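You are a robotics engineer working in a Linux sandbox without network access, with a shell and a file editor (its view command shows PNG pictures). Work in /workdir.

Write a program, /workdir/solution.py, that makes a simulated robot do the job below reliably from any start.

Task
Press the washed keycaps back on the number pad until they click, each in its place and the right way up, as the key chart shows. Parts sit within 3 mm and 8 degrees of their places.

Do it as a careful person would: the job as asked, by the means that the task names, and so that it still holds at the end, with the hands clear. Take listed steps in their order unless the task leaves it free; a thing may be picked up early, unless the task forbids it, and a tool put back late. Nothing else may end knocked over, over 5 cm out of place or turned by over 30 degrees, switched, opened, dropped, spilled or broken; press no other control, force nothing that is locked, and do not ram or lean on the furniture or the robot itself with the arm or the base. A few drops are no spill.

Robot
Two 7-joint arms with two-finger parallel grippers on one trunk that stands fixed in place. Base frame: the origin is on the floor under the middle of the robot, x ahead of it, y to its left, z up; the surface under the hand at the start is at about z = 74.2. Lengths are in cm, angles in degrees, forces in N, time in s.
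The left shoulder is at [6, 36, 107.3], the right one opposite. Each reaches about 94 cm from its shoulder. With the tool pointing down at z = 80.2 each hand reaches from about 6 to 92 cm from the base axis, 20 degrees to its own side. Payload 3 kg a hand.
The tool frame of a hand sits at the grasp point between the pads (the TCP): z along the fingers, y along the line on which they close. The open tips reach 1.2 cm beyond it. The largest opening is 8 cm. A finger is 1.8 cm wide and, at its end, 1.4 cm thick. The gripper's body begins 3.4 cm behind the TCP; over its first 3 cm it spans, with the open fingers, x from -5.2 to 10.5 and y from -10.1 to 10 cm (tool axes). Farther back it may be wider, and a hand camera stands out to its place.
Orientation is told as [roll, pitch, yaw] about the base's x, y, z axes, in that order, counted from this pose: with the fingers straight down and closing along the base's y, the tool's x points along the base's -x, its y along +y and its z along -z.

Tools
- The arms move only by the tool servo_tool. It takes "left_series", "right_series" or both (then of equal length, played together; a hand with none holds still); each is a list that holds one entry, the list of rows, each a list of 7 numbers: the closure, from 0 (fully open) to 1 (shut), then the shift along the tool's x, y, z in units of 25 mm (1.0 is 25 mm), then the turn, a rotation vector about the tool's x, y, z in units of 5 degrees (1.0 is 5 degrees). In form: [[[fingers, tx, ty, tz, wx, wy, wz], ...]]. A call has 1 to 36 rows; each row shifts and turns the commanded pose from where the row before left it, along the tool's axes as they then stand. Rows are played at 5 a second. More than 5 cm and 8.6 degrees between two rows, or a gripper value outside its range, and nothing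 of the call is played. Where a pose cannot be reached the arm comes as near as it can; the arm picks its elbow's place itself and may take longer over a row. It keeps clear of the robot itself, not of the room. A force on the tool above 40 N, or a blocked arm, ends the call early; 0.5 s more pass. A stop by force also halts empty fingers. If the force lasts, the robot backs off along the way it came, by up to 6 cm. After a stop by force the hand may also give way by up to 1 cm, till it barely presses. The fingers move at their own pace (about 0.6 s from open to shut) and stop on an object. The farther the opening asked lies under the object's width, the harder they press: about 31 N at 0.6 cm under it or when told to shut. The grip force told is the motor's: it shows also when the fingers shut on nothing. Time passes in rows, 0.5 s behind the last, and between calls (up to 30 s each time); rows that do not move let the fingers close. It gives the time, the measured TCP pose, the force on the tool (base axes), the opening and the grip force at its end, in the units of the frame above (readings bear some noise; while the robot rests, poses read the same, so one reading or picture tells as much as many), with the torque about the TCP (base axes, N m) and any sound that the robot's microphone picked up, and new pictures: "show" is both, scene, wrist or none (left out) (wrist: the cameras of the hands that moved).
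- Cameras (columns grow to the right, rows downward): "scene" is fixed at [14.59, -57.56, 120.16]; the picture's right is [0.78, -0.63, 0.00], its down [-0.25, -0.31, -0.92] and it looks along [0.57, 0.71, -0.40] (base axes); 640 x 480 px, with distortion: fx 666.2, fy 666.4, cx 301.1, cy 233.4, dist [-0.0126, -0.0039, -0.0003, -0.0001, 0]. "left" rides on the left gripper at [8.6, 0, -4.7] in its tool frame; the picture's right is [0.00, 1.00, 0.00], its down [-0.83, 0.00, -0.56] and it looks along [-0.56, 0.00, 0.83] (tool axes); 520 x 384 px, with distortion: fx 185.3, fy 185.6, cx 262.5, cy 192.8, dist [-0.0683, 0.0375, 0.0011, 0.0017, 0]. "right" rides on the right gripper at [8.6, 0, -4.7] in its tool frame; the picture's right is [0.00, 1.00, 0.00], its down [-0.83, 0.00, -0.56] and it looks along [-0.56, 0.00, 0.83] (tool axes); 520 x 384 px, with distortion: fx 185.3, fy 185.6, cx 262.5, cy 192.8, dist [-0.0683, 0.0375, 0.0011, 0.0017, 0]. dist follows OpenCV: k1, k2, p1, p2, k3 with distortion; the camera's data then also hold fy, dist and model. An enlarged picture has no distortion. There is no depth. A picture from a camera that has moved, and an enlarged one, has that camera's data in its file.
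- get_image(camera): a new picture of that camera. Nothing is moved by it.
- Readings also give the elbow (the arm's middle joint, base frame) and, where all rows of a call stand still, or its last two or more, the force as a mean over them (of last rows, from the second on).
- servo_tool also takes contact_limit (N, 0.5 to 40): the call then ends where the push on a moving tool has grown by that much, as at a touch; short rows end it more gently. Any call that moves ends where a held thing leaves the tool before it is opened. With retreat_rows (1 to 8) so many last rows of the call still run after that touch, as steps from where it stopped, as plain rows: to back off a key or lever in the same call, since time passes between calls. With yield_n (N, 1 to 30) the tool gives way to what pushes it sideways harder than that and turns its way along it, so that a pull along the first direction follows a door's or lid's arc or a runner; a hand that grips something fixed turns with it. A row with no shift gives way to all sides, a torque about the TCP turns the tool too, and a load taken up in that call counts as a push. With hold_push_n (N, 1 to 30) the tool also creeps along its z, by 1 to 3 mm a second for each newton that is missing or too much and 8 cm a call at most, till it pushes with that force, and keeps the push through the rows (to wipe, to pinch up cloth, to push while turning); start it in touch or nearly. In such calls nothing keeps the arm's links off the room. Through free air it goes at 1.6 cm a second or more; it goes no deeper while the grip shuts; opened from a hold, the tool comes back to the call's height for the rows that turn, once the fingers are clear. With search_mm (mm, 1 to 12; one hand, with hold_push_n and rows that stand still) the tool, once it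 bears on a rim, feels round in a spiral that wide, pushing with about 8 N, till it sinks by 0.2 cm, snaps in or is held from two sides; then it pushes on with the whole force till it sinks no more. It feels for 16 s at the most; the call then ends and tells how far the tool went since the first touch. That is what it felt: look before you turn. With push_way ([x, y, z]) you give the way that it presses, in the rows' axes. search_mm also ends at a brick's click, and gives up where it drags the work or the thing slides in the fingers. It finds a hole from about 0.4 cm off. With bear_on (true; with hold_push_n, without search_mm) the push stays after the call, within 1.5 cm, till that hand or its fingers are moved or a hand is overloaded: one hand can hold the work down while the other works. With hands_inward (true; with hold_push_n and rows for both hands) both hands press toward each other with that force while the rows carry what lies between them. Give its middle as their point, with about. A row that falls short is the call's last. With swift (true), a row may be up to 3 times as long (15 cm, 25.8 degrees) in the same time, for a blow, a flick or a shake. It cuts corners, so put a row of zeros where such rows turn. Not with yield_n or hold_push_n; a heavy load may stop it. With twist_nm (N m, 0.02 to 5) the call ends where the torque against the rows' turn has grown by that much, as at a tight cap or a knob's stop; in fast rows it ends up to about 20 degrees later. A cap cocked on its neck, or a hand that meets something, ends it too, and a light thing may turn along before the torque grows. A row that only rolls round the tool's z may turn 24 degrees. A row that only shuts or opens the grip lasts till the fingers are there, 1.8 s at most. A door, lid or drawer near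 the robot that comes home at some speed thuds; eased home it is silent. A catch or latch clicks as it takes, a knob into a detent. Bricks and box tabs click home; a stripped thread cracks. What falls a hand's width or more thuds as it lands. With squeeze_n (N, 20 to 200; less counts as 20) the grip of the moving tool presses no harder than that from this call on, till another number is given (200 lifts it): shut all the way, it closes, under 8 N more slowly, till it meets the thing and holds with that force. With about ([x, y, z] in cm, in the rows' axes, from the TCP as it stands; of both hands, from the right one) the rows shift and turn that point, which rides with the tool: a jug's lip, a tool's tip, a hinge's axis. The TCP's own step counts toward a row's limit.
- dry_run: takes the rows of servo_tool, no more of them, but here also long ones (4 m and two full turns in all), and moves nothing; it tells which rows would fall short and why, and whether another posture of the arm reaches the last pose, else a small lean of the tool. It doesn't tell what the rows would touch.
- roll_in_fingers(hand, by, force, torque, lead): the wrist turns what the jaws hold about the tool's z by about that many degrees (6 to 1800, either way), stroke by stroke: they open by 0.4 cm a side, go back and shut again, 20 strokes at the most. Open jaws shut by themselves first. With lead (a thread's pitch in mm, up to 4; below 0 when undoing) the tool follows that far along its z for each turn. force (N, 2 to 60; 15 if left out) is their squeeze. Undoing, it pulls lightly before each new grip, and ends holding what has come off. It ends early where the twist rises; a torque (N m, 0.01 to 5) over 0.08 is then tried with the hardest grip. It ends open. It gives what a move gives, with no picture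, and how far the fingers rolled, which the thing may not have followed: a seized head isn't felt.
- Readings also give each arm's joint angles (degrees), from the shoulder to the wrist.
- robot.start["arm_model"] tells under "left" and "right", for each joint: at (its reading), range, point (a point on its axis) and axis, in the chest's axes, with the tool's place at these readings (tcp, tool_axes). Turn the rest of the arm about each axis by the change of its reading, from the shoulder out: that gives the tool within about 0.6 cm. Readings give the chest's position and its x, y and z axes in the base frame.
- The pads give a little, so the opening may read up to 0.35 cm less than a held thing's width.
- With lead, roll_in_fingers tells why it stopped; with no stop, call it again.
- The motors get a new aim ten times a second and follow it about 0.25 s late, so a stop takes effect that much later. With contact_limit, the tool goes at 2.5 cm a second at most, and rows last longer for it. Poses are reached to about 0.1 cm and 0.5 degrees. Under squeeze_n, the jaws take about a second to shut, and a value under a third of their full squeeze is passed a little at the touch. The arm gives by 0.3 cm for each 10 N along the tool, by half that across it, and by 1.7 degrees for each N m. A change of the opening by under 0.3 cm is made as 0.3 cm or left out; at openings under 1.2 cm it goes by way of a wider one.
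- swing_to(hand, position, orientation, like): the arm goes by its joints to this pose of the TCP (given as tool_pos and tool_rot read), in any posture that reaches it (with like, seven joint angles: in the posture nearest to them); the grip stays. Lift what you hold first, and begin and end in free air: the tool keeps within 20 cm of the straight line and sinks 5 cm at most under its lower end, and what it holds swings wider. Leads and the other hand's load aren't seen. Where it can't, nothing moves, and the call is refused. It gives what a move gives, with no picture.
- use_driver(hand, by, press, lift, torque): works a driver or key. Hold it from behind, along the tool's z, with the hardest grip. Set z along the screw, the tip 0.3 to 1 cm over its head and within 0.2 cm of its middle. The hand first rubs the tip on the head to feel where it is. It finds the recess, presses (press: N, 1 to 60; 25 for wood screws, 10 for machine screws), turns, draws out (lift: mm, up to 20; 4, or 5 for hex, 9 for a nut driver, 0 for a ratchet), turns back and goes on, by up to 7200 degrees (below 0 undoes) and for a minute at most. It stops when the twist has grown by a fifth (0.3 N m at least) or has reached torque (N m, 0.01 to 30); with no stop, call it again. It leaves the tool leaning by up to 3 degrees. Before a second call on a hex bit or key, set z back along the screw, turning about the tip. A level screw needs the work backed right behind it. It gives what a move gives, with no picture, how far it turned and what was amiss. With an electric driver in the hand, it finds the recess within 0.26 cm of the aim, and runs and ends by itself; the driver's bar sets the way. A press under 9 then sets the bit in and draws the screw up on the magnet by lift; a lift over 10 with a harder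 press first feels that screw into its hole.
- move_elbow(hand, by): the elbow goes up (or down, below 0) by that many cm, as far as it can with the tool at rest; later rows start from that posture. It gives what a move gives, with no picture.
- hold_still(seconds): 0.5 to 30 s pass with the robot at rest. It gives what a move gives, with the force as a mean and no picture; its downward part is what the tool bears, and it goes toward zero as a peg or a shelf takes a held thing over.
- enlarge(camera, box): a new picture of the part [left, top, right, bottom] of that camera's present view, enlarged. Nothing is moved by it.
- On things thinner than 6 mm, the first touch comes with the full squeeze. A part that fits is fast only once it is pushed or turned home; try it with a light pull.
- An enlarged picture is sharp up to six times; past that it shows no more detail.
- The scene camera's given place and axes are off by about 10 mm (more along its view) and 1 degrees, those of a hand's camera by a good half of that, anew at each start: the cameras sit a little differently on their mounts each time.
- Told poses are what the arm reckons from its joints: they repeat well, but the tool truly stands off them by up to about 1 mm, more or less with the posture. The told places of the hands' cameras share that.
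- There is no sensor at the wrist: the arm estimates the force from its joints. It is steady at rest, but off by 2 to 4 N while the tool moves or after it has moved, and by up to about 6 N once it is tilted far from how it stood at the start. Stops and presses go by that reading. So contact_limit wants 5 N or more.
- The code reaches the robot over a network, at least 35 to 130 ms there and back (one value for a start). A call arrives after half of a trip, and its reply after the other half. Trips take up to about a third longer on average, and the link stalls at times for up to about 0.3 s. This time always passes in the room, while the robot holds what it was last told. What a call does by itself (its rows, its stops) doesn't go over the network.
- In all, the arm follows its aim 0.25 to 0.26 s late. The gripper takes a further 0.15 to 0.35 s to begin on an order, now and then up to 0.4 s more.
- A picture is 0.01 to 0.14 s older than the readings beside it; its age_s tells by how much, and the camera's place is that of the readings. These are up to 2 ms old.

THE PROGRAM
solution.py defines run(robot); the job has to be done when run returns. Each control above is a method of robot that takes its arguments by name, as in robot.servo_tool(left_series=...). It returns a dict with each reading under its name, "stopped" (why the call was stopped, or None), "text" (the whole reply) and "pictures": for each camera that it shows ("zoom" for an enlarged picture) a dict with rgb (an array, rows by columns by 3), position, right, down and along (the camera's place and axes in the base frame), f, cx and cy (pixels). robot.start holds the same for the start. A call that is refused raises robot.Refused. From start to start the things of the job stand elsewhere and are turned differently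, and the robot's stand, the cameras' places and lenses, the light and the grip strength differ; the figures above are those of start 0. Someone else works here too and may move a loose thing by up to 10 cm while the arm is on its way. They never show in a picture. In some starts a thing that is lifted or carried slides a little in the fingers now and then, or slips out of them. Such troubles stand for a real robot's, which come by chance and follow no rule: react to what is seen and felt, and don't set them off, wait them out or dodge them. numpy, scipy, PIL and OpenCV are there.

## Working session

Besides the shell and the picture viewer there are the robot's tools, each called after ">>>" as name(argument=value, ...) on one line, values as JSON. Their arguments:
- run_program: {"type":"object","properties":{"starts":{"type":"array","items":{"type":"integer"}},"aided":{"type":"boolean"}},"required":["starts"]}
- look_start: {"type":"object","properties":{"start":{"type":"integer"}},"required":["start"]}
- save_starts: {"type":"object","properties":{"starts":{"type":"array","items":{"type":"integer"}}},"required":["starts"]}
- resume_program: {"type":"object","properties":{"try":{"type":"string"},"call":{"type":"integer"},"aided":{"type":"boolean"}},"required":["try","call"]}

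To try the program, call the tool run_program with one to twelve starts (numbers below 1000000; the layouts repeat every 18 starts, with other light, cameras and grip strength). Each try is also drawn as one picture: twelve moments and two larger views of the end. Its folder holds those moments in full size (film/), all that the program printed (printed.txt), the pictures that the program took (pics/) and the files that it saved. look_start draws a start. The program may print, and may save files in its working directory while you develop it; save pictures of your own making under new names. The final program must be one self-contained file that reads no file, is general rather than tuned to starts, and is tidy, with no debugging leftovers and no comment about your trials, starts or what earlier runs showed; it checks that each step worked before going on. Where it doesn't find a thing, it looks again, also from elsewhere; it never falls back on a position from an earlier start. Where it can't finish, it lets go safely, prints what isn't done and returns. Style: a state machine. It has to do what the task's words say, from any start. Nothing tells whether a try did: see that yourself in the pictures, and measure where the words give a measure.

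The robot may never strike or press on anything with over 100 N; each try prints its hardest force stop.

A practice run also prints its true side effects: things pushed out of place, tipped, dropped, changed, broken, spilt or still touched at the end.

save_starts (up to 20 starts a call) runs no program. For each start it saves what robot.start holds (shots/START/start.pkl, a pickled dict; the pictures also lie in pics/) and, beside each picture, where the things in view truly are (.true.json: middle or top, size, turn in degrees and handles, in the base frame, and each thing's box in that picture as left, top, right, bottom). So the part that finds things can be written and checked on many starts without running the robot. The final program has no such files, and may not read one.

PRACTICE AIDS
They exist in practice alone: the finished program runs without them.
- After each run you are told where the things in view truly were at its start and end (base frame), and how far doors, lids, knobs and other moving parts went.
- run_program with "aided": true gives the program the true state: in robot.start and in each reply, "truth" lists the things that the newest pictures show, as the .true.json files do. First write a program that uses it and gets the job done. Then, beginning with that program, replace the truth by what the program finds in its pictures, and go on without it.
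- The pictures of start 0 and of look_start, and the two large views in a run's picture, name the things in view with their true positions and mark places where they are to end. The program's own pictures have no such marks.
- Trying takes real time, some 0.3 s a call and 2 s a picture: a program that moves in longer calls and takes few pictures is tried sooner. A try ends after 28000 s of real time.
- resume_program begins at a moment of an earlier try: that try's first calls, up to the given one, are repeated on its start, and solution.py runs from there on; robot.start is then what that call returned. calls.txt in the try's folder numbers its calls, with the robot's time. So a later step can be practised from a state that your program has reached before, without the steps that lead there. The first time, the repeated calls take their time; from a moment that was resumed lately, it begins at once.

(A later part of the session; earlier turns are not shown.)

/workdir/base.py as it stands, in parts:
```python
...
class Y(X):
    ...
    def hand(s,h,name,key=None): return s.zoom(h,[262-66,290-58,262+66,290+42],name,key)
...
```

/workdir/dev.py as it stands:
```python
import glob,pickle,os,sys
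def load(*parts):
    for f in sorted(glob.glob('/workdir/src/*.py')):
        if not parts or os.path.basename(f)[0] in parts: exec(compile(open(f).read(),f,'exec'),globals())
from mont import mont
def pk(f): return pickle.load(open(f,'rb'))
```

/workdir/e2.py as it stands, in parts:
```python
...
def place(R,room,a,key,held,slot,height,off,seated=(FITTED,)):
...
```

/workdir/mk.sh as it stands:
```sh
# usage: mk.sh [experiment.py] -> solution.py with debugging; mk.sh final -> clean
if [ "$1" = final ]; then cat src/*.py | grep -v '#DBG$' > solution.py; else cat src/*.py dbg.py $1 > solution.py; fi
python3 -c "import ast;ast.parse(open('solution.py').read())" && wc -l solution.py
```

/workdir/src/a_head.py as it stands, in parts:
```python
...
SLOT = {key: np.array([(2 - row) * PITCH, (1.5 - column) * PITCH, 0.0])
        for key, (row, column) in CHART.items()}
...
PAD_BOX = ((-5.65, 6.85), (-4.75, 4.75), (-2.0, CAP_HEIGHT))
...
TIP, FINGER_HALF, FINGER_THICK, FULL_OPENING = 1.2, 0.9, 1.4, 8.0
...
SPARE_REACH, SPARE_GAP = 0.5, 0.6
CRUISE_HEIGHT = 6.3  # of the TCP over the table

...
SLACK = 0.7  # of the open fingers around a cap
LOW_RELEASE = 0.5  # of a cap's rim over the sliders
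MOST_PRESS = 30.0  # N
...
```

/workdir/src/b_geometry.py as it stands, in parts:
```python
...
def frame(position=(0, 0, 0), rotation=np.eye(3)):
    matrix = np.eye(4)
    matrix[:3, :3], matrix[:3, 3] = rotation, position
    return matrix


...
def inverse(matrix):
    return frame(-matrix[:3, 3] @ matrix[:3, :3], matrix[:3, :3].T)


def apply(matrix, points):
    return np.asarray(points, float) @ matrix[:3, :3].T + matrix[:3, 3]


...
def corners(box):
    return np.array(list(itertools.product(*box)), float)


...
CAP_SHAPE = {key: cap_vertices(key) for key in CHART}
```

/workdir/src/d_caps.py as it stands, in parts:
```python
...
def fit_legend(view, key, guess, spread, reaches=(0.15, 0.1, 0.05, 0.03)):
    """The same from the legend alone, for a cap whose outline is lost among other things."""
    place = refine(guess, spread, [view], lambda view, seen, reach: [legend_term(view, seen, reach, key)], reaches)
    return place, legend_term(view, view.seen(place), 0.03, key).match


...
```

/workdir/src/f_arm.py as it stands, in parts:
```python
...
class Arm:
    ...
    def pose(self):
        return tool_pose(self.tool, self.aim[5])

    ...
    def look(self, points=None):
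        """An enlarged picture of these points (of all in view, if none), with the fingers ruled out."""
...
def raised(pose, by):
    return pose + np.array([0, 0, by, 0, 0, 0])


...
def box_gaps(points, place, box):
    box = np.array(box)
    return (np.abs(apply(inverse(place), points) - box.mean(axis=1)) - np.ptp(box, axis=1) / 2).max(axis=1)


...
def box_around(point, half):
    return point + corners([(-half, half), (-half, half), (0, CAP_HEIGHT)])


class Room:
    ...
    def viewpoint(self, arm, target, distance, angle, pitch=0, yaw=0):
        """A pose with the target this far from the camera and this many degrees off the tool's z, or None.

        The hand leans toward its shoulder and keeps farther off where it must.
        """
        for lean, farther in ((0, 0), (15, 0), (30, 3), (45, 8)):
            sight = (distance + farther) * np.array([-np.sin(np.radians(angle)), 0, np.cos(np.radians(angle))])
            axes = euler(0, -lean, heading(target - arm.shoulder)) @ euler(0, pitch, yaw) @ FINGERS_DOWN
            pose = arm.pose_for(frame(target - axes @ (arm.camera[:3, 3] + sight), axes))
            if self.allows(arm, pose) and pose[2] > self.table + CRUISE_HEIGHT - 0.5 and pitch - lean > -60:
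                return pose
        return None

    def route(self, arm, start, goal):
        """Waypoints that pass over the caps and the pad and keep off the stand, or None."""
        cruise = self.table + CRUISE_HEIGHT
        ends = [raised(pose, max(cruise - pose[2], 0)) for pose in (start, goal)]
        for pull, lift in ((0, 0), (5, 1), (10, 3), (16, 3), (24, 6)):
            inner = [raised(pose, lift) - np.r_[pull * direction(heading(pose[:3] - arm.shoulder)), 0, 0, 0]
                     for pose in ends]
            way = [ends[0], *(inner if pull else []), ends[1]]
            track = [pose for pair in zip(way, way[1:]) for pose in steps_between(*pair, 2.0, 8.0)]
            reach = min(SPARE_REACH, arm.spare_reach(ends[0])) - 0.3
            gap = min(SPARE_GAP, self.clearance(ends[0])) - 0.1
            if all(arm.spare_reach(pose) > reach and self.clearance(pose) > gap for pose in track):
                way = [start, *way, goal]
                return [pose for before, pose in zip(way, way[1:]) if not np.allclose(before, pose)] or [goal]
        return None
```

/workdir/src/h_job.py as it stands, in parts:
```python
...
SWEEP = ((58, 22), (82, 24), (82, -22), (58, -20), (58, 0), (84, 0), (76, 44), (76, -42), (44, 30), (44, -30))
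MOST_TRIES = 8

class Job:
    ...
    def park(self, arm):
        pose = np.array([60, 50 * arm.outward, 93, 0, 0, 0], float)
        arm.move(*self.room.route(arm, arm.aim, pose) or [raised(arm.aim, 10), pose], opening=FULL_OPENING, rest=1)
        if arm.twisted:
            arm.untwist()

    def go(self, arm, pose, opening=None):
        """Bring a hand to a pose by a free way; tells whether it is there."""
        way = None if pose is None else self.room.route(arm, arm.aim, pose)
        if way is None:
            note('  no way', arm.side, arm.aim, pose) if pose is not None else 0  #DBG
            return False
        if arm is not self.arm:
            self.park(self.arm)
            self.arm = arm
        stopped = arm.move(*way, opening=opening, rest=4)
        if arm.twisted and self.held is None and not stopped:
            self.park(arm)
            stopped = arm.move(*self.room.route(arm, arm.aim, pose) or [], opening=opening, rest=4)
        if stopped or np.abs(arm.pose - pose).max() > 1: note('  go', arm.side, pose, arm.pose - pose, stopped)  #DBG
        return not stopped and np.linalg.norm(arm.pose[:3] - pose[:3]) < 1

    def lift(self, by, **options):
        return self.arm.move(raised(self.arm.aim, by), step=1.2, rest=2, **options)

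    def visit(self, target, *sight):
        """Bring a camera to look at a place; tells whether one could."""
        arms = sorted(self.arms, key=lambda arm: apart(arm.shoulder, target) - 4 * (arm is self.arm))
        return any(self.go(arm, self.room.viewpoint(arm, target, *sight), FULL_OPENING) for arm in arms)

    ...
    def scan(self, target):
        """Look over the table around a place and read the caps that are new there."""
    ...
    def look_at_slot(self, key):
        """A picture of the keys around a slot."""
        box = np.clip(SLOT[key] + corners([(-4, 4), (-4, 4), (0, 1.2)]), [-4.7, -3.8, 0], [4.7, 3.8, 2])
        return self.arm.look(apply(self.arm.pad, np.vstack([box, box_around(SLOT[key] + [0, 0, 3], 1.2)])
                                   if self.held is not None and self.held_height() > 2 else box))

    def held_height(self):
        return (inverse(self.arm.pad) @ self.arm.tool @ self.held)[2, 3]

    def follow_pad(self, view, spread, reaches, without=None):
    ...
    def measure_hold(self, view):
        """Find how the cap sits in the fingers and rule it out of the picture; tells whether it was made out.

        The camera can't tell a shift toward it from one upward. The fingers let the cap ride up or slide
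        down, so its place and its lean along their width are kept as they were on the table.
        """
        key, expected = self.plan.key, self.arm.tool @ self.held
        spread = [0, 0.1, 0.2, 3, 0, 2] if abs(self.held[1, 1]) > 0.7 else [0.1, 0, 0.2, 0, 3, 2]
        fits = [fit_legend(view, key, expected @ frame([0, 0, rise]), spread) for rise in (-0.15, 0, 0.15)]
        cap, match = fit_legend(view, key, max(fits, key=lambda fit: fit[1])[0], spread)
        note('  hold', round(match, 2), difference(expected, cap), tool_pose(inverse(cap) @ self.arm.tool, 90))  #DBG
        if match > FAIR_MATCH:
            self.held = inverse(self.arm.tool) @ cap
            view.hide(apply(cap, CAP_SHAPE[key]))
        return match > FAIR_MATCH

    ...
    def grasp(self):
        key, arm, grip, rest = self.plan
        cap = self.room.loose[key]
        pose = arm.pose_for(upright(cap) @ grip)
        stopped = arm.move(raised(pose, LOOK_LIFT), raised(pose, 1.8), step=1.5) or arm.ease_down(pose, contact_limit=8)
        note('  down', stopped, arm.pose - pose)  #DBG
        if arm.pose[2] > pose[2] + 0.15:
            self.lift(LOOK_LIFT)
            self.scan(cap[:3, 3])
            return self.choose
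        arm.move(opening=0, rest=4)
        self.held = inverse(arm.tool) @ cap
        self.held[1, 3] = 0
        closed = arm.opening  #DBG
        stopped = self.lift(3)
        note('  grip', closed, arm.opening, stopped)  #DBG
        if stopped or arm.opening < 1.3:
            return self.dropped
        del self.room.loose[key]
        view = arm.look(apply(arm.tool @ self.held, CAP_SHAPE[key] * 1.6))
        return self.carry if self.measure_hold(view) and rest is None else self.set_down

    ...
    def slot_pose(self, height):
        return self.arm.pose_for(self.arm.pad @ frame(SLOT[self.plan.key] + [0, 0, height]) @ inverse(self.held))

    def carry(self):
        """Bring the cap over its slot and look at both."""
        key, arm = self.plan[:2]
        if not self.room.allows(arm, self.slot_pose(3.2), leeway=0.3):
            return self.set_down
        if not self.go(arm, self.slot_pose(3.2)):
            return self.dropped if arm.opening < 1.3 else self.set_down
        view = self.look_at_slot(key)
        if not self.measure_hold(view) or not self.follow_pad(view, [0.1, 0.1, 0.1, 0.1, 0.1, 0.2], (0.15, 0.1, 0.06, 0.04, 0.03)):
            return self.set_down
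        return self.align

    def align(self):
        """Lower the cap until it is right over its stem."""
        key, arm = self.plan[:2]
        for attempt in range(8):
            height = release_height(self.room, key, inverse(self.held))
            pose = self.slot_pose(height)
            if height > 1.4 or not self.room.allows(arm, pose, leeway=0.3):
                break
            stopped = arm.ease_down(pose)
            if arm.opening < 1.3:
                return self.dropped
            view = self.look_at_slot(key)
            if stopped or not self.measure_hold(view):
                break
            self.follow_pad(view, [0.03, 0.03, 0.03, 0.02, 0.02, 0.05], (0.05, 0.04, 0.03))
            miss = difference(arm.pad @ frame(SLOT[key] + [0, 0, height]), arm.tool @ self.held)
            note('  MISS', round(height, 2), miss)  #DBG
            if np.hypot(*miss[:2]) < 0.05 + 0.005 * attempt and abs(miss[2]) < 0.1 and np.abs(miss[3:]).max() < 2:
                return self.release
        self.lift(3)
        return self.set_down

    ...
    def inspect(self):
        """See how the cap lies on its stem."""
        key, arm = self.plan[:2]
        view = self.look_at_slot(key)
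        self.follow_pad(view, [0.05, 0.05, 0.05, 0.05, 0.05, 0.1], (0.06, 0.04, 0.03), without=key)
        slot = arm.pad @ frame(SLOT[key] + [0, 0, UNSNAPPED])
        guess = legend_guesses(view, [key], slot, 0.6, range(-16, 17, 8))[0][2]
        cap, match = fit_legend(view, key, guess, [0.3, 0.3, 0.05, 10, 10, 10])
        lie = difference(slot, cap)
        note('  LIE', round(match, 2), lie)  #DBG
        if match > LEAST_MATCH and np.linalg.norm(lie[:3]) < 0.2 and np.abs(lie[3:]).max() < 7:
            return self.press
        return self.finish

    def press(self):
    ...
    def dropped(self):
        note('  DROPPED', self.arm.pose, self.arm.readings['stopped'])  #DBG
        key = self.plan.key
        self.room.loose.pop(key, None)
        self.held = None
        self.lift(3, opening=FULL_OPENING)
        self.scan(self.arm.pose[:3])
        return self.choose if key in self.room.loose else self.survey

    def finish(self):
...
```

View /workdir/v/b.png

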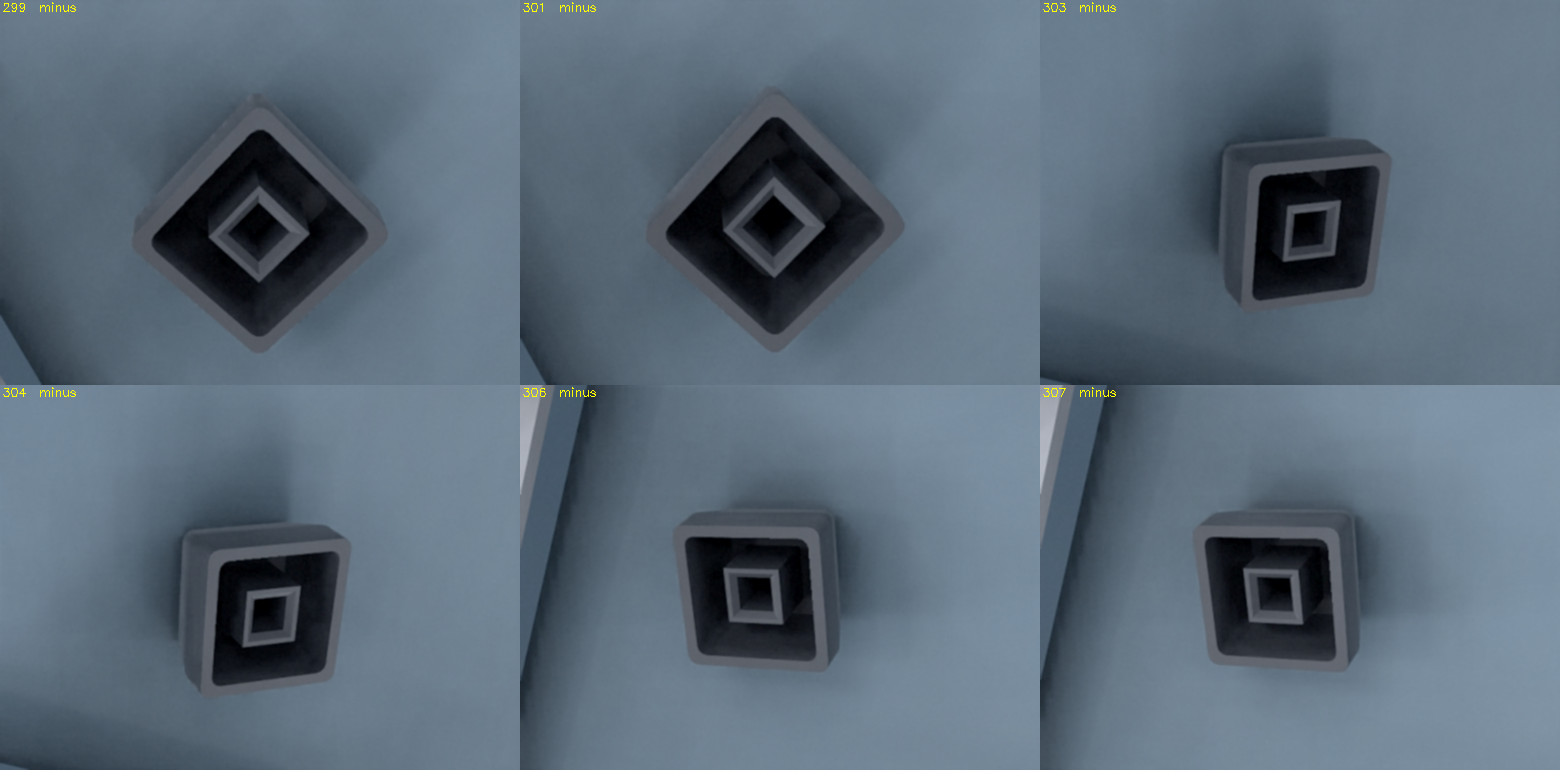

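View /workdir/v/a.png

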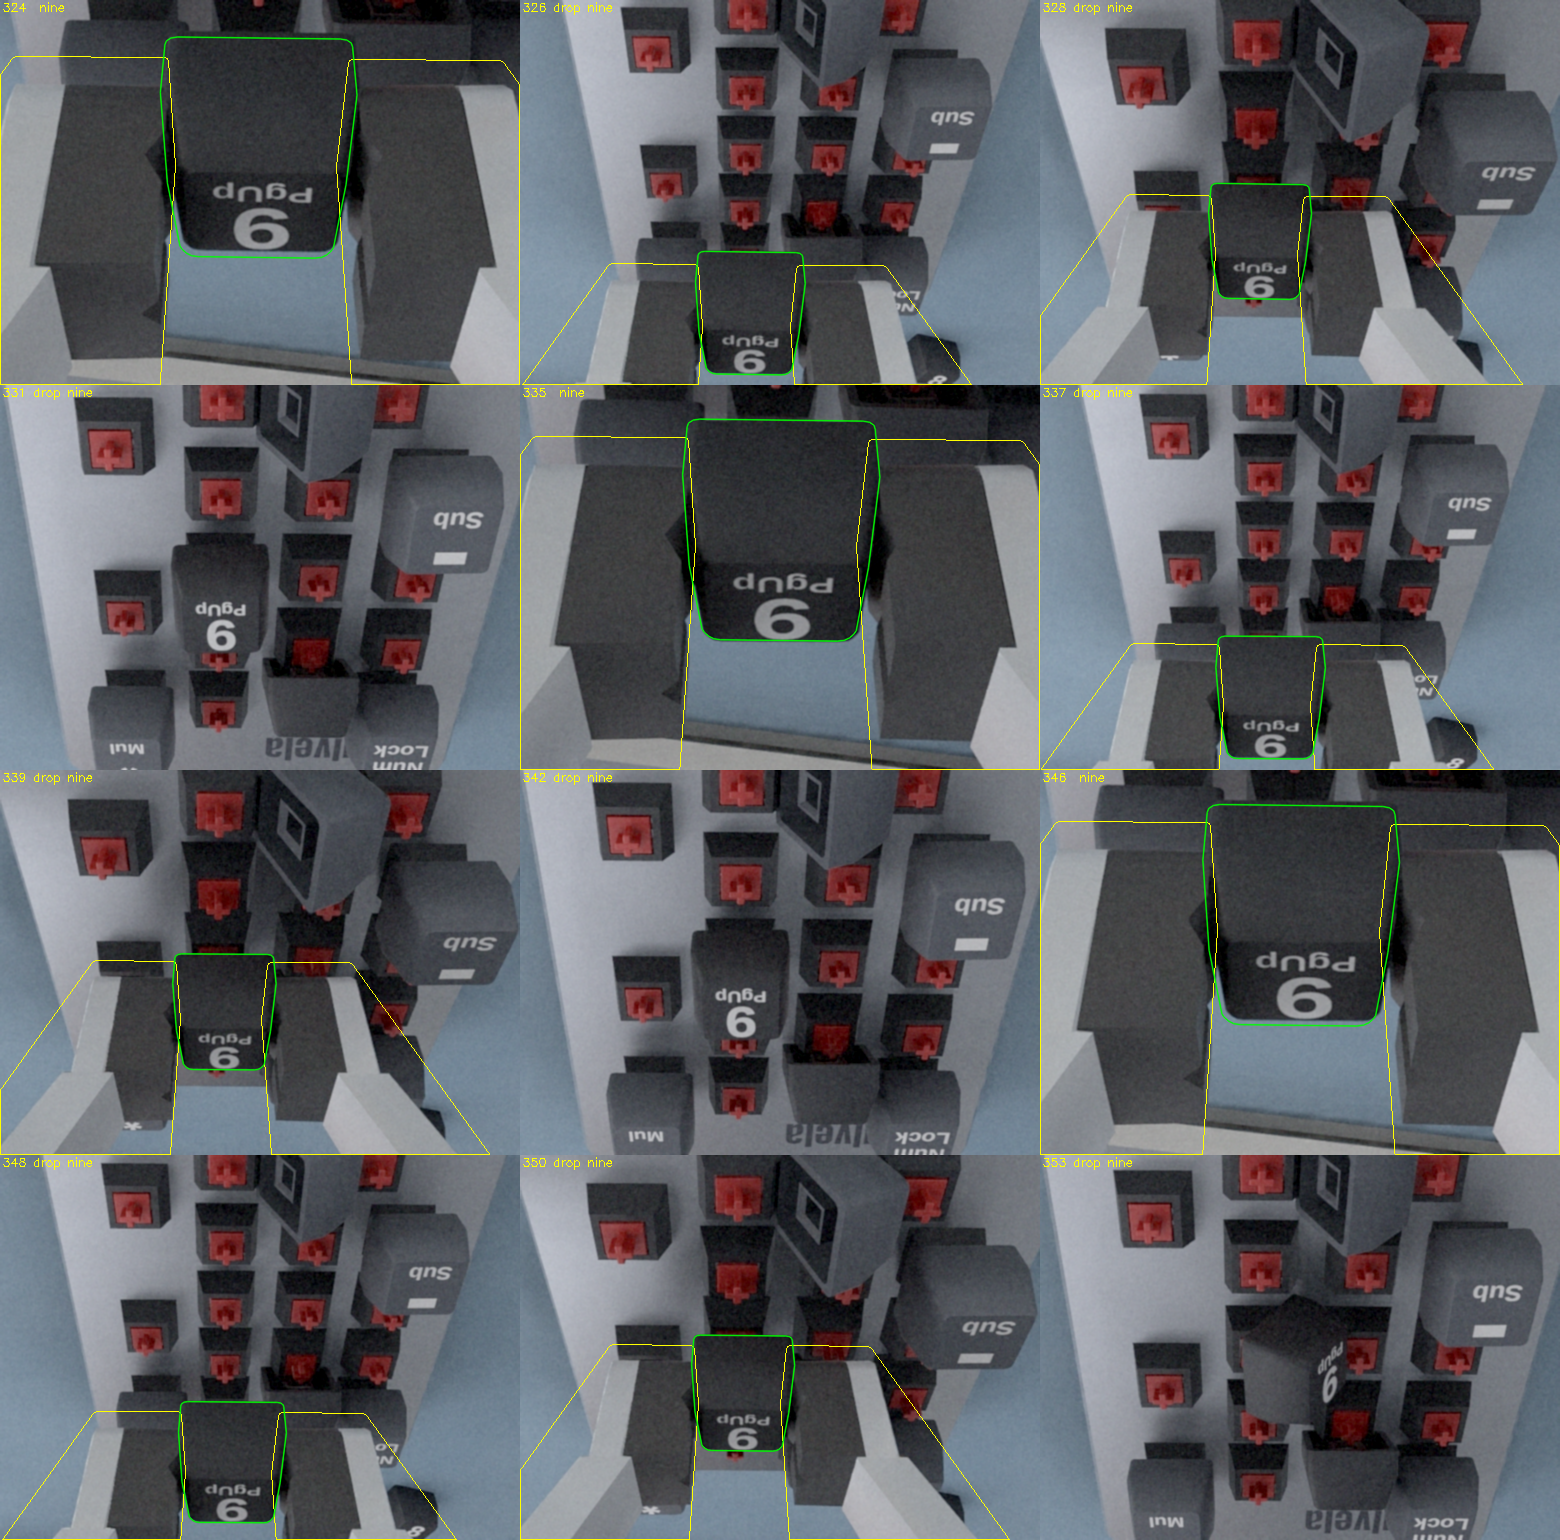

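```bash
cd /workdir && python3 lk.py 024 170 172 174; grep -n "heard\|left the tool" runs/024*/log.txt | head; sed -n 1,5p runs/024*/calls.txt; grep -E "^ *17[2-6]" runs/024*/calls.txt | cut -c1-200
```

```text
1 2.9 s servo_tool
2 4.6 s servo_tool
3 5.6 s servo_tool
4 8.8 s servo_tool
5 8.9 s enlarge
172 240.7 s enlarge
173 243.3 s servo_tool
174 243.4 s enlarge
175 244.8 s servo_tool
176 248.8 s servo_tool
```

View /workdir/v/a.png

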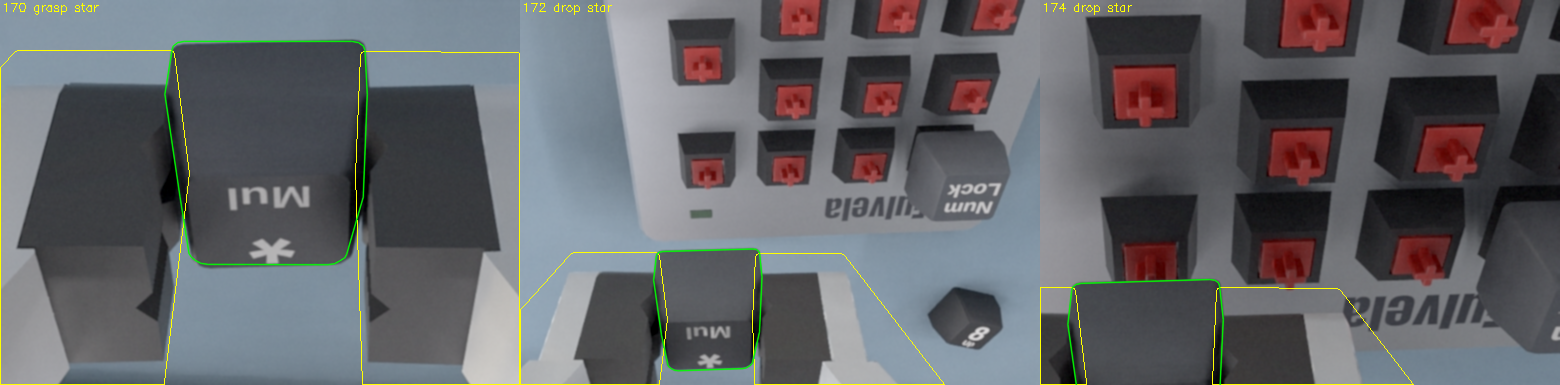

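```bash
cd /workdir && python3 - <<'EOF'
import re
def sub(f,a,b,n=1):
    s=open(f).read(); assert s.count(a)>=1,(f,a); open(f,'w').write(s.replace(a,b) if n==0 else s.replace(a,b,n))
H='src/h_job.py'
sub('src/a_head.py','CRUISE_HEIGHT = 6.3  # of the TCP over the table','CRUISE_HEIGHT, CARRY_HEIGHT = 6.6, 5.4  # of the TCP over the table')
sub('src/a_head.py',"LOW_RELEASE = 0.5  # of a cap's rim over the sliders","HOVER, LOW_RELEASE = 2.0, 0.8  # of a cap's rim over the sliders")
sub('src/f_arm.py','def route(self, arm, start, goal):','def route(self, arm, goal, height=CRUISE_HEIGHT):')
sub('src/f_arm.py','        cruise = self.table + CRUISE_HEIGHT\n        ends = [raised(pose, max(cruise - pose[2], 0)) for pose in (start, goal)]',
 '        start = arm.aim\n        ends = [raised(pose, max(self.table + height - pose[2], 0)) for pose in (start, goal)]')
sub('src/f_arm.py','pose[2] > self.table + CRUISE_HEIGHT - 0.5','pose[2] > self.table + CRUISE_HEIGHT - 0.8')
sub(H,'way = None if pose is None else self.room.route(arm, arm.aim, pose)','way = None if pose is None else self.room.route(arm, pose, CRUISE_HEIGHT if self.held is None else CARRY_HEIGHT)')
sub(H,'route(arm, arm.aim, ','route(arm, ',0)
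sub(H,'''        box = np.clip(SLOT[key] + corners([(-4, 4), (-4, 4), (0, 1.2)]), [-4.7, -3.8, 0], [4.7, 3.8, 2])
        return self.arm.look(apply(self.arm.pad, np.vstack([box, box_around(SLOT[key] + [0, 0, 3], 1.2)])
                                   if self.held is not None and self.held_height() > 2 else box))

    def held_height(self):
        return (inverse(self.arm.pad) @ self.arm.tool @ self.held)[2, 3]
''','''        box = np.clip(SLOT[key] + corners([(-4, 4), (-4, 4), (0, 1.2)]), [-4.7, -3.8, 0], [4.7, 3.8, 2])
        return self.arm.look(np.vstack([apply(self.arm.pad, box), *([] if self.held is None else [self.around_held()])]))

    def around_held(self):
        return apply(self.arm.tool @ self.held, CAP_SHAPE[self.plan.key] * 1.3)
''')
sub(H,'"""A picture of the keys around a slot."""','"""A picture of the keys around a slot, and of the cap in the hand."""')
sub(H,'view = arm.look(apply(arm.tool @ self.held, CAP_SHAPE[key] * 1.6))\n        return self.carry if self.measure_hold(view) and rest is None else self.set_down','return self.carry if self.measure_hold(arm.look(self.around_held())) and rest is None else self.set_down')
sub(H,'''        fits = [fit_legend(view, key, expected @ frame([0, 0, rise]), spread) for rise in (-0.15, 0, 0.15)]
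''','''        fits = [fit_legend(view, key, expected @ frame([0, 0, rise]), spread, (0.3, 0.2, 0.15, 0.1, 0.05, 0.03))
                for rise in (-0.15, 0, 0.15)]
''')
sub(H,'self.slot_pose(3.2)','self.slot_pose(HOVER)',0)
sub(H,'if height > 1.4 or','if height > 1.55 or')
sub(H,'if np.hypot(*miss[:2]) < 0.05 + 0.005 * attempt and abs(miss[2]) < 0.1','if np.abs(miss[:2]).max() < 0.045 + 0.005 * attempt and abs(miss[2]) < 0.15')
sub(H,'''            return self.press
        return self.finish
''','''            return self.press
        return self.dropped
''')
sub(H,'''        self.lift(3, opening=FULL_OPENING)
        self.scan(self.arm.pose[:3])
        return self.choose if key in self.room.loose else self.survey
''','''        place = self.arm.pose[:3]
        self.lift(3, opening=FULL_OPENING)
        self.scan(place)
        if key in self.room.loose:
            return self.choose
        on_pad = box_gaps(place[None] * [1, 1, 0] + self.room.pad[:3, 3] * [0, 0, 1], self.room.pad, PAD_BOX)[0] < 0
        target = np.r_[place[:2], self.room.table + 1 + 2 * on_pad]
        for sight in STRAY_VIEWS:
            if self.visit(target, *sight):
                self.arm.look(box_around(target, 4))
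        return self.finish
''')
sub(H,'MOST_TRIES = 8','STRAY_VIEWS = ((15, 10, 0, 0), (16, 50, 0, 0), (16, 50, 0, -90), (16, 50, 0, 90), (16, 50, 0, 180))\nMOST_TRIES = 8')
EOF
sh mk.sh; cat > sm.sh <<'EOF'
# short summary of a run: the states and what went wrong
for d in runs/$1*; do echo "#### $d $(tail -1 $d/log.txt | cut -c1-60) tries=$(grep -c '==' $d/log.txt) aligns=$(grep -c MISS $d/log.txt)"; grep -E "LIE|heard|  go |no way|DROP|> survey|missing \['|read None|hold 0\.[0-8]|hold -|!!|> (search|seek|nudge|shove)|found|review" $d/log.txt | grep -v "push" | sed 's/array//g; s/np.float64//g; s/  */ /g' | cut -c1-130 | awk '!/LIE (0.9[5-9]|1.0) \[ ?-?0\.0?[0-9]? +-?0\.0?[0-9]? / && !/> survey None/' | head -${2:-12}; done
EOF
sh sm.sh 016 5
```

```text
1455 solution.py
#### runs/016_start1 594 > finish eight t=883 tries=20 aligns=20
130 read None [ 67.1 23.54 74.34] 
132 read None [ 67.1 23.54 74.34] 
134 read None [ 67.1 23.54 74.34] 
136 read None [ 67.1 23.54 74.34] 
293 go left [ 71.75 0.16 80.95 0.18 0.58 -89.73] [-1.62 5.6 -0.18 -0.08 0.22 -0.07] stopped in row 4 (left hand): the held thing l
#### runs/016_start2 643 > finish eight t=965 tries=30 aligns=36
178 hold 0.58 (([ 0.01, 0.07, 0.12, -1.3 , -0.82, -0.38]), ([ 0.05, -0.05, 1.4 , 1.2 , 1.02, 0.27]))
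387 go left [ 67.89 -12.03 77.6 -0.52 -0.25 -90.13] [-0.15 10.94 4.71 0.12 0.05 0.13] None
387 DROPPED [ 67.74 -1.09 82.31 -0.4 -0.2 -90. ] None
390 > survey five t=566
415 missing ['five'] spots []
#### runs/016_start5 428 > finish five t=627 tries=14 aligns=14
180 hold 0.29 (([-0.01, -0.01, -0.14, -0.82, 0.02, 0.09]), ([ 0.07, -0.02, 1.56, -0.09, 0.12, 0.11]))
181 go left [72.99 7.09 80.99 -0.12 0.15 -0.04] [ 0.03 0.02 0.02 0.02 -0.05 0.24] stopped in row 6 (left hand): the held thing lef
181 DROPPED [73.02 7.11 81.01 -0.1 0.1 0.2 ] stopped in row 6 (left hand): the held thing left the tool; the commanded pose is now
184 > survey six t=252
210 read None [ 58.57 -38.7 74.21] 
#### runs/016_start9 110 > finish point t=149 tries=2 aligns=3
110 LIE 0.54 [ 0.99 0.81 0.01 8.79 17.31 -2.86]
```

>>> run_program(starts=[3,6,7,8], aided=true)

```text
start 3: the program ran to its end; ended at 755 s after 478 calls; force stops 0; side effects: none; picture: runs/025_start3/film.png
truly, at the start (base frame, cm): slash keycap middle [83.3, 2.0, 74.8], turned 109.0 degrees; star keycap middle [79.5, 22.4, 74.8], turned 36.0 degrees; minus keycap middle [62.1, 15.7, 74.8], turned -169.0 degrees; seven keycap middle [75.2, -1.0, 74.8], turned 56.0 degrees; eight keycap middle [67.2, 28.5, 74.8], turned 96.0 degrees; nine keycap middle [66.8, -26.4, 74.8], turned 95.0 degrees; plus keycap middle [64.6, 23.8, 74.8], turned -68.0 degrees; four keycap middle [81.1, 38.9, 74.8], turned 118.0 degrees; five keycap middle [73.6, 28.6, 74.8], turned -96.0 degrees; six keycap middle [55.8, -18.6, 74.8], turned 137.0 degrees; one keycap middle [76.0, -6.1, 74.8], turned 5.0 degrees; two keycap middle [61.1, 37.9, 74.8], turned 102.0 degrees; three keycap middle [53.9, -10.4, 74.8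], turned -104.0 degrees; enter keycap middle [70.4, -18.4, 74.8], turned 157.0 degrees; zero keycap middle [53.7, -3.7, 74.8], turned -144.0 degrees; point keycap middle [67.2, -2.1, 74.8], turned 156.0 degrees
truly, at the end (base frame, cm): slash keycap middle [71.7, 9.0, 76.8], turned 90.0 degrees; star keycap middle [71.7, 7.0, 76.8], turned 90.0 degrees; minus keycap middle [71.7, 5.1, 76.8], turned 90.0 degrees; seven keycap middle [69.8, 10.9, 76.8], turned 90.0 degrees; eight keycap middle [69.8, 9.0, 76.8], turned 90.0 degrees; nine keycap middle [69.8, 7.0, 76.8], turned 91.0 degrees; plus keycap middle [68.9, 5.1, 76.8], turned 90.0 degrees; four keycap middle [67.9, 10.9, 76.8], turned 90.0 degrees; five keycap middle [67.9, 9.0, 76.8], turned 90.0 degrees; six keycap middle [67.9, 7.0, 76.8], turned 89.0 degrees; one keycap middle [66.0, 10.9, 76.8], turned 90.0 degrees; two keycap middle [66.0, 9.0, 76.8], turned 89.0 degrees; three keycap middle [66.0, 7.0, 76.8], turned 90.0 degrees; enter keycap middle [65.1, 5.1, 76.8], turned 90.0 degrees; zero keycap middle [64.1, 9.9, 76.8], turned 90.0 degrees; point keycap middle [64.1, 7.0, 76.8], turned 90.0 degrees
All keycaps are pressed on.

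start 6: the program ran to its end; ended at 818 s after 507 calls; force stops 0; side effects: none; picture: runs/025_start6/film.png
truly, at the start (base frame, cm): slash keycap middle [83.6, 11.4, 74.8], turned -140.0 degrees; star keycap middle [73.1, 26.9, 74.8], turned 66.0 degrees; minus keycap middle [75.6, 20.6, 74.8], turned 43.0 degrees; seven keycap middle [62.3, 10.5, 74.8], turned 53.0 degrees; eight keycap middle [81.8, 23.4, 74.8], turned 76.0 degrees; nine keycap middle [73.4, -24.8, 74.8], turned 33.0 degrees; plus keycap middle [61.3, 15.9, 74.8], turned 118.0 degrees; four keycap middle [85.6, 44.8, 74.8], turned 11.0 degrees; five keycap middle [66.2, 25.5, 74.8], turned 61.0 degrees; six keycap middle [61.6, -26.7, 74.8], turned 168.0 degrees; one keycap middle [70.8, -3.7, 74.8], turned 32.0 degrees; two keycap middle [77.0, 42.0, 74.8], turned -117.0 degrees; three keycap middle [46.8, -5.7, 74.6], turned -101.0 degrees; enter keycap middle [71.8, -18.8, 74.8], turned -34.0 degrees; zero keycap middle [63.5, -10.1, 74.8], turned 85.0 degrees; point keycap middle [72.8, -8.4, 74.8], turned -38.0 degrees
truly, at the end (base frame, cm): slash keycap middle [76.7, 8.9, 76.8], turned 90.0 degrees; star keycap middle [76.7, 7.0, 76.8], turned 88.0 degrees; minus keycap middle [76.7, 5.1, 76.8], turned 90.0 degrees; seven keycap middle [74.8, 10.9, 76.8], turned 90.0 degrees; eight keycap middle [74.8, 8.9, 76.8], turned 90.0 degrees; nine keycap middle [74.8, 7.0, 76.8], turned 90.0 degrees; plus keycap middle [73.9, 5.1, 76.8], turned 89.0 degrees; four keycap middle [72.9, 10.9, 76.8], turned 90.0 degrees; five keycap middle [72.9, 8.9, 76.8], turned 90.0 degrees; six keycap middle [72.9, 7.0, 76.8], turned 90.0 degrees; one keycap middle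 [71.0, 10.9, 76.8], turned 90.0 degrees; two keycap middle [71.0, 8.9, 76.8], turned 90.0 degrees; three keycap middle [71.0, 7.0, 76.8], turned 90.0 degrees; enter keycap middle [70.1, 5.1, 76.8], turned 90.0 degrees; zero keycap middle [69.1, 9.9, 76.8], turned 90.0 degrees; point keycap middle [69.1, 7.0, 76.8], turned 90.0 degrees
All keycaps are pressed on.

start 7: the program ran to its end; ended at 773 s after 496 calls; force stops 0; side effects: none; picture: runs/025_start7/film.png
truly, at the start (base frame, cm): slash keycap middle [76.7, 26.1, 74.8], turned -178.0 degrees; star keycap middle [74.1, 30.1, 74.8], turned -63.0 degrees; minus keycap middle [54.8, 14.0, 74.8], turned -118.0 degrees; seven keycap middle [71.0, 2.6, 74.8], turned -87.0 degrees; eight keycap middle [66.8, 29.4, 74.8], turned -33.0 degrees; nine keycap middle [78.7, -14.7, 74.8], turned -33.0 degrees; plus keycap middle [66.4, 22.7, 74.8], turned 20.0 degrees; four keycap middle [74.6, 48.7, 74.8], turned 162.0 degrees; five keycap middle [72.5, 36.2, 74.8], turned -66.0 degrees; six keycap middle [53.7, -6.6, 74.8], turned 35.0 degrees; one keycap middle [82.5, 0.2, 74.8], turned 50.0 degrees; two keycap middle [59.4, 34.8, 74.8], turned -47.0 degrees; three keycap middle [77.0, 0.2, 74.8], turned 134.0 degrees; enter keycap middle [62.6, -2.6, 74.8], turned 110.0 degrees; zero keycap middle [54.5, -1.3, 74.8], turned 32.0 degrees; point keycap middle [68.0, -7.0, 74.8], turned -29.0 degrees
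truly, at the end (base frame, cm): slash keycap middle [71.7, 14.0, 76.8], turned 90.0 degrees; star keycap middle [71.7, 12.1, 76.8], turned 90.0 degrees; minus keycap middle [71.7, 10.2, 76.8], turned 90.0 degrees; seven keycap middle [69.8, 15.9, 76.8], turned 90.0 degrees; eight keycap middle [69.8, 14.0, 76.8], turned 90.0 degrees; nine keycap middle [69.8, 12.1, 76.8], turned 89.0 degrees; plus keycap middle [68.9, 10.2, 76.8], turned 90.0 degrees; four keycap middle [67.9, 15.9, 76.8], turned 90.0 degrees; five keycap middle [67.9, 14.0, 76.8], turned 90.0 degrees; six keycap middle [67.9, 12.1, 76.8], turned 89.0 degrees; one keycap middle [66.0, 15.9, 76.8], turned 90.0 degrees; two keycap middle [66.0, 14.0, 76.8], turned 90.0 degrees; three keycap middle [66.0, 12.1, 76.8], turned 90.0 degrees; enter keycap middle [65.1, 10.2, 76.8], turned 89.0 degrees; zero keycap middle [64.1, 14.9, 76.8], turned 90.0 degrees; point keycap middle [64.1, 12.1, 76.8], turned 90.0 degrees
All keycaps are pressed on.

start 8: the program ran to its end; ended at 817 s after 503 calls; force stops 0; side effects: none; picture: runs/025_start8/film.png
truly, at the start (base frame, cm): slash keycap middle [79.6, 7.3, 74.8], turned 56.0 degrees; star keycap middle [78.5, 13.2, 74.8], turned -160.0 degrees; minus keycap middle [68.3, 14.3, 74.8], turned 78.0 degrees; seven keycap middle [74.2, -10.9, 74.8], turned -94.0 degrees; eight keycap middle [91.1, 27.3, 74.8], turned -167.0 degrees; nine keycap middle [85.6, -25.1, 74.8], turned -67.0 degrees; plus keycap middle [56.1, 19.5, 74.8], turned -113.0 degrees; four keycap middle [69.2, 24.9, 74.8], turned 52.0 degrees; five keycap middle [61.8, 21.1, 74.8], turned 58.0 degrees; six keycap middle [61.6, -29.3, 74.8], turned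 111.0 degrees; one keycap middle [79.3, 0.8, 74.8], turned -165.0 degrees; two keycap middle [70.3, 32.0, 74.8], turned -36.0 degrees; three keycap middle [69.2, -25.2, 74.8], turned -68.0 degrees; enter keycap middle [76.5, -16.8, 74.8], turned -16.0 degrees; zero keycap middle [57.0, -15.8, 74.8], turned 80.0 degrees; point keycap middle [75.1, -4.9, 74.8], turned 157.0 degrees
truly, at the end (base frame, cm): slash keycap middle [71.7, 4.0, 76.8], turned 90.0 degrees; star keycap middle [71.7, 2.0, 76.8], turned 90.0 degrees; minus keycap middle [71.7, 0.1, 76.8], turned 90.0 degrees; seven keycap middle [69.8, 5.9, 76.8], turned 89.0 degrees; eight keycap middle [69.8, 4.0, 76.8], turned 90.0 degrees; nine keycap middle [69.8, 2.0, 76.8], turned 90.0 degrees; plus keycap middle [68.9, 0.1, 76.8], turned 90.0 degrees; four keycap middle [67.9, 5.9, 76.8], turned 90.0 degrees; five keycap middle [67.9, 4.0, 76.8], turned 90.0 degrees; six keycap middle [67.9, 2.0, 76.8], turned 92.0 degrees; one keycap middle [66.0, 5.9, 76.8], turned 89.0 degrees; two keycap middle [66.0, 4.0, 76.8], turned 90.0 degrees; three keycap middle [66.0, 2.0, 76.8], turned 90.0 degrees; enter keycap middle [65.1, 0.1, 76.8], turned 90.0 degrees; zero keycap middle [64.1, 4.9, 76.8], turned 90.0 degrees; point keycap middle [64.1, 2.0, 76.8], turned 89.0 degrees
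All keycaps are pressed on.
```

```bash
cd /workdir; sh sm.sh 025; grep -h "  hold" runs/025*/log.txt | awk '{print $3}' | sort | uniq -c; grep -h MISS runs/025*/log.txt | wc -l
```

```text
#### runs/025_start3 476 > finish eight t=750 tries=19 aligns=21
100 read None [67.22 -2.03 74.13] 
100 > seek point t=152
100 > survey point t=152
#### runs/025_start6 505 > finish eight t=814 tries=20 aligns=24
155 go left [71.01 7.02 79.66 -1.18 -0.09 -0.18] [ -22.07 -11.65 0.09 1.28 -0.11 -173.32] stopped in row 4 (left hand): the held t
155 DROPPED [ 48.94 -4.63 79.75 0.1 -0.2 -173.5 ] stopped in row 4 (left hand): the held thing left the tool; the commanded pose i
#### runs/025_start7 494 > finish eight t=769 tries=20 aligns=24
#### runs/025_start8 501 > finish eight t=811 tries=21 aligns=19
191 read None [ 69.23 24.88 74.12] 
191 > seek four t=292
191 > survey four t=292
      1 0.91
      1 0.92
      6 0.93
      4 0.94
      6 0.95
     19 0.96
     45 0.97
     69 0.98
     75 0.99
      4 1.0
88
```

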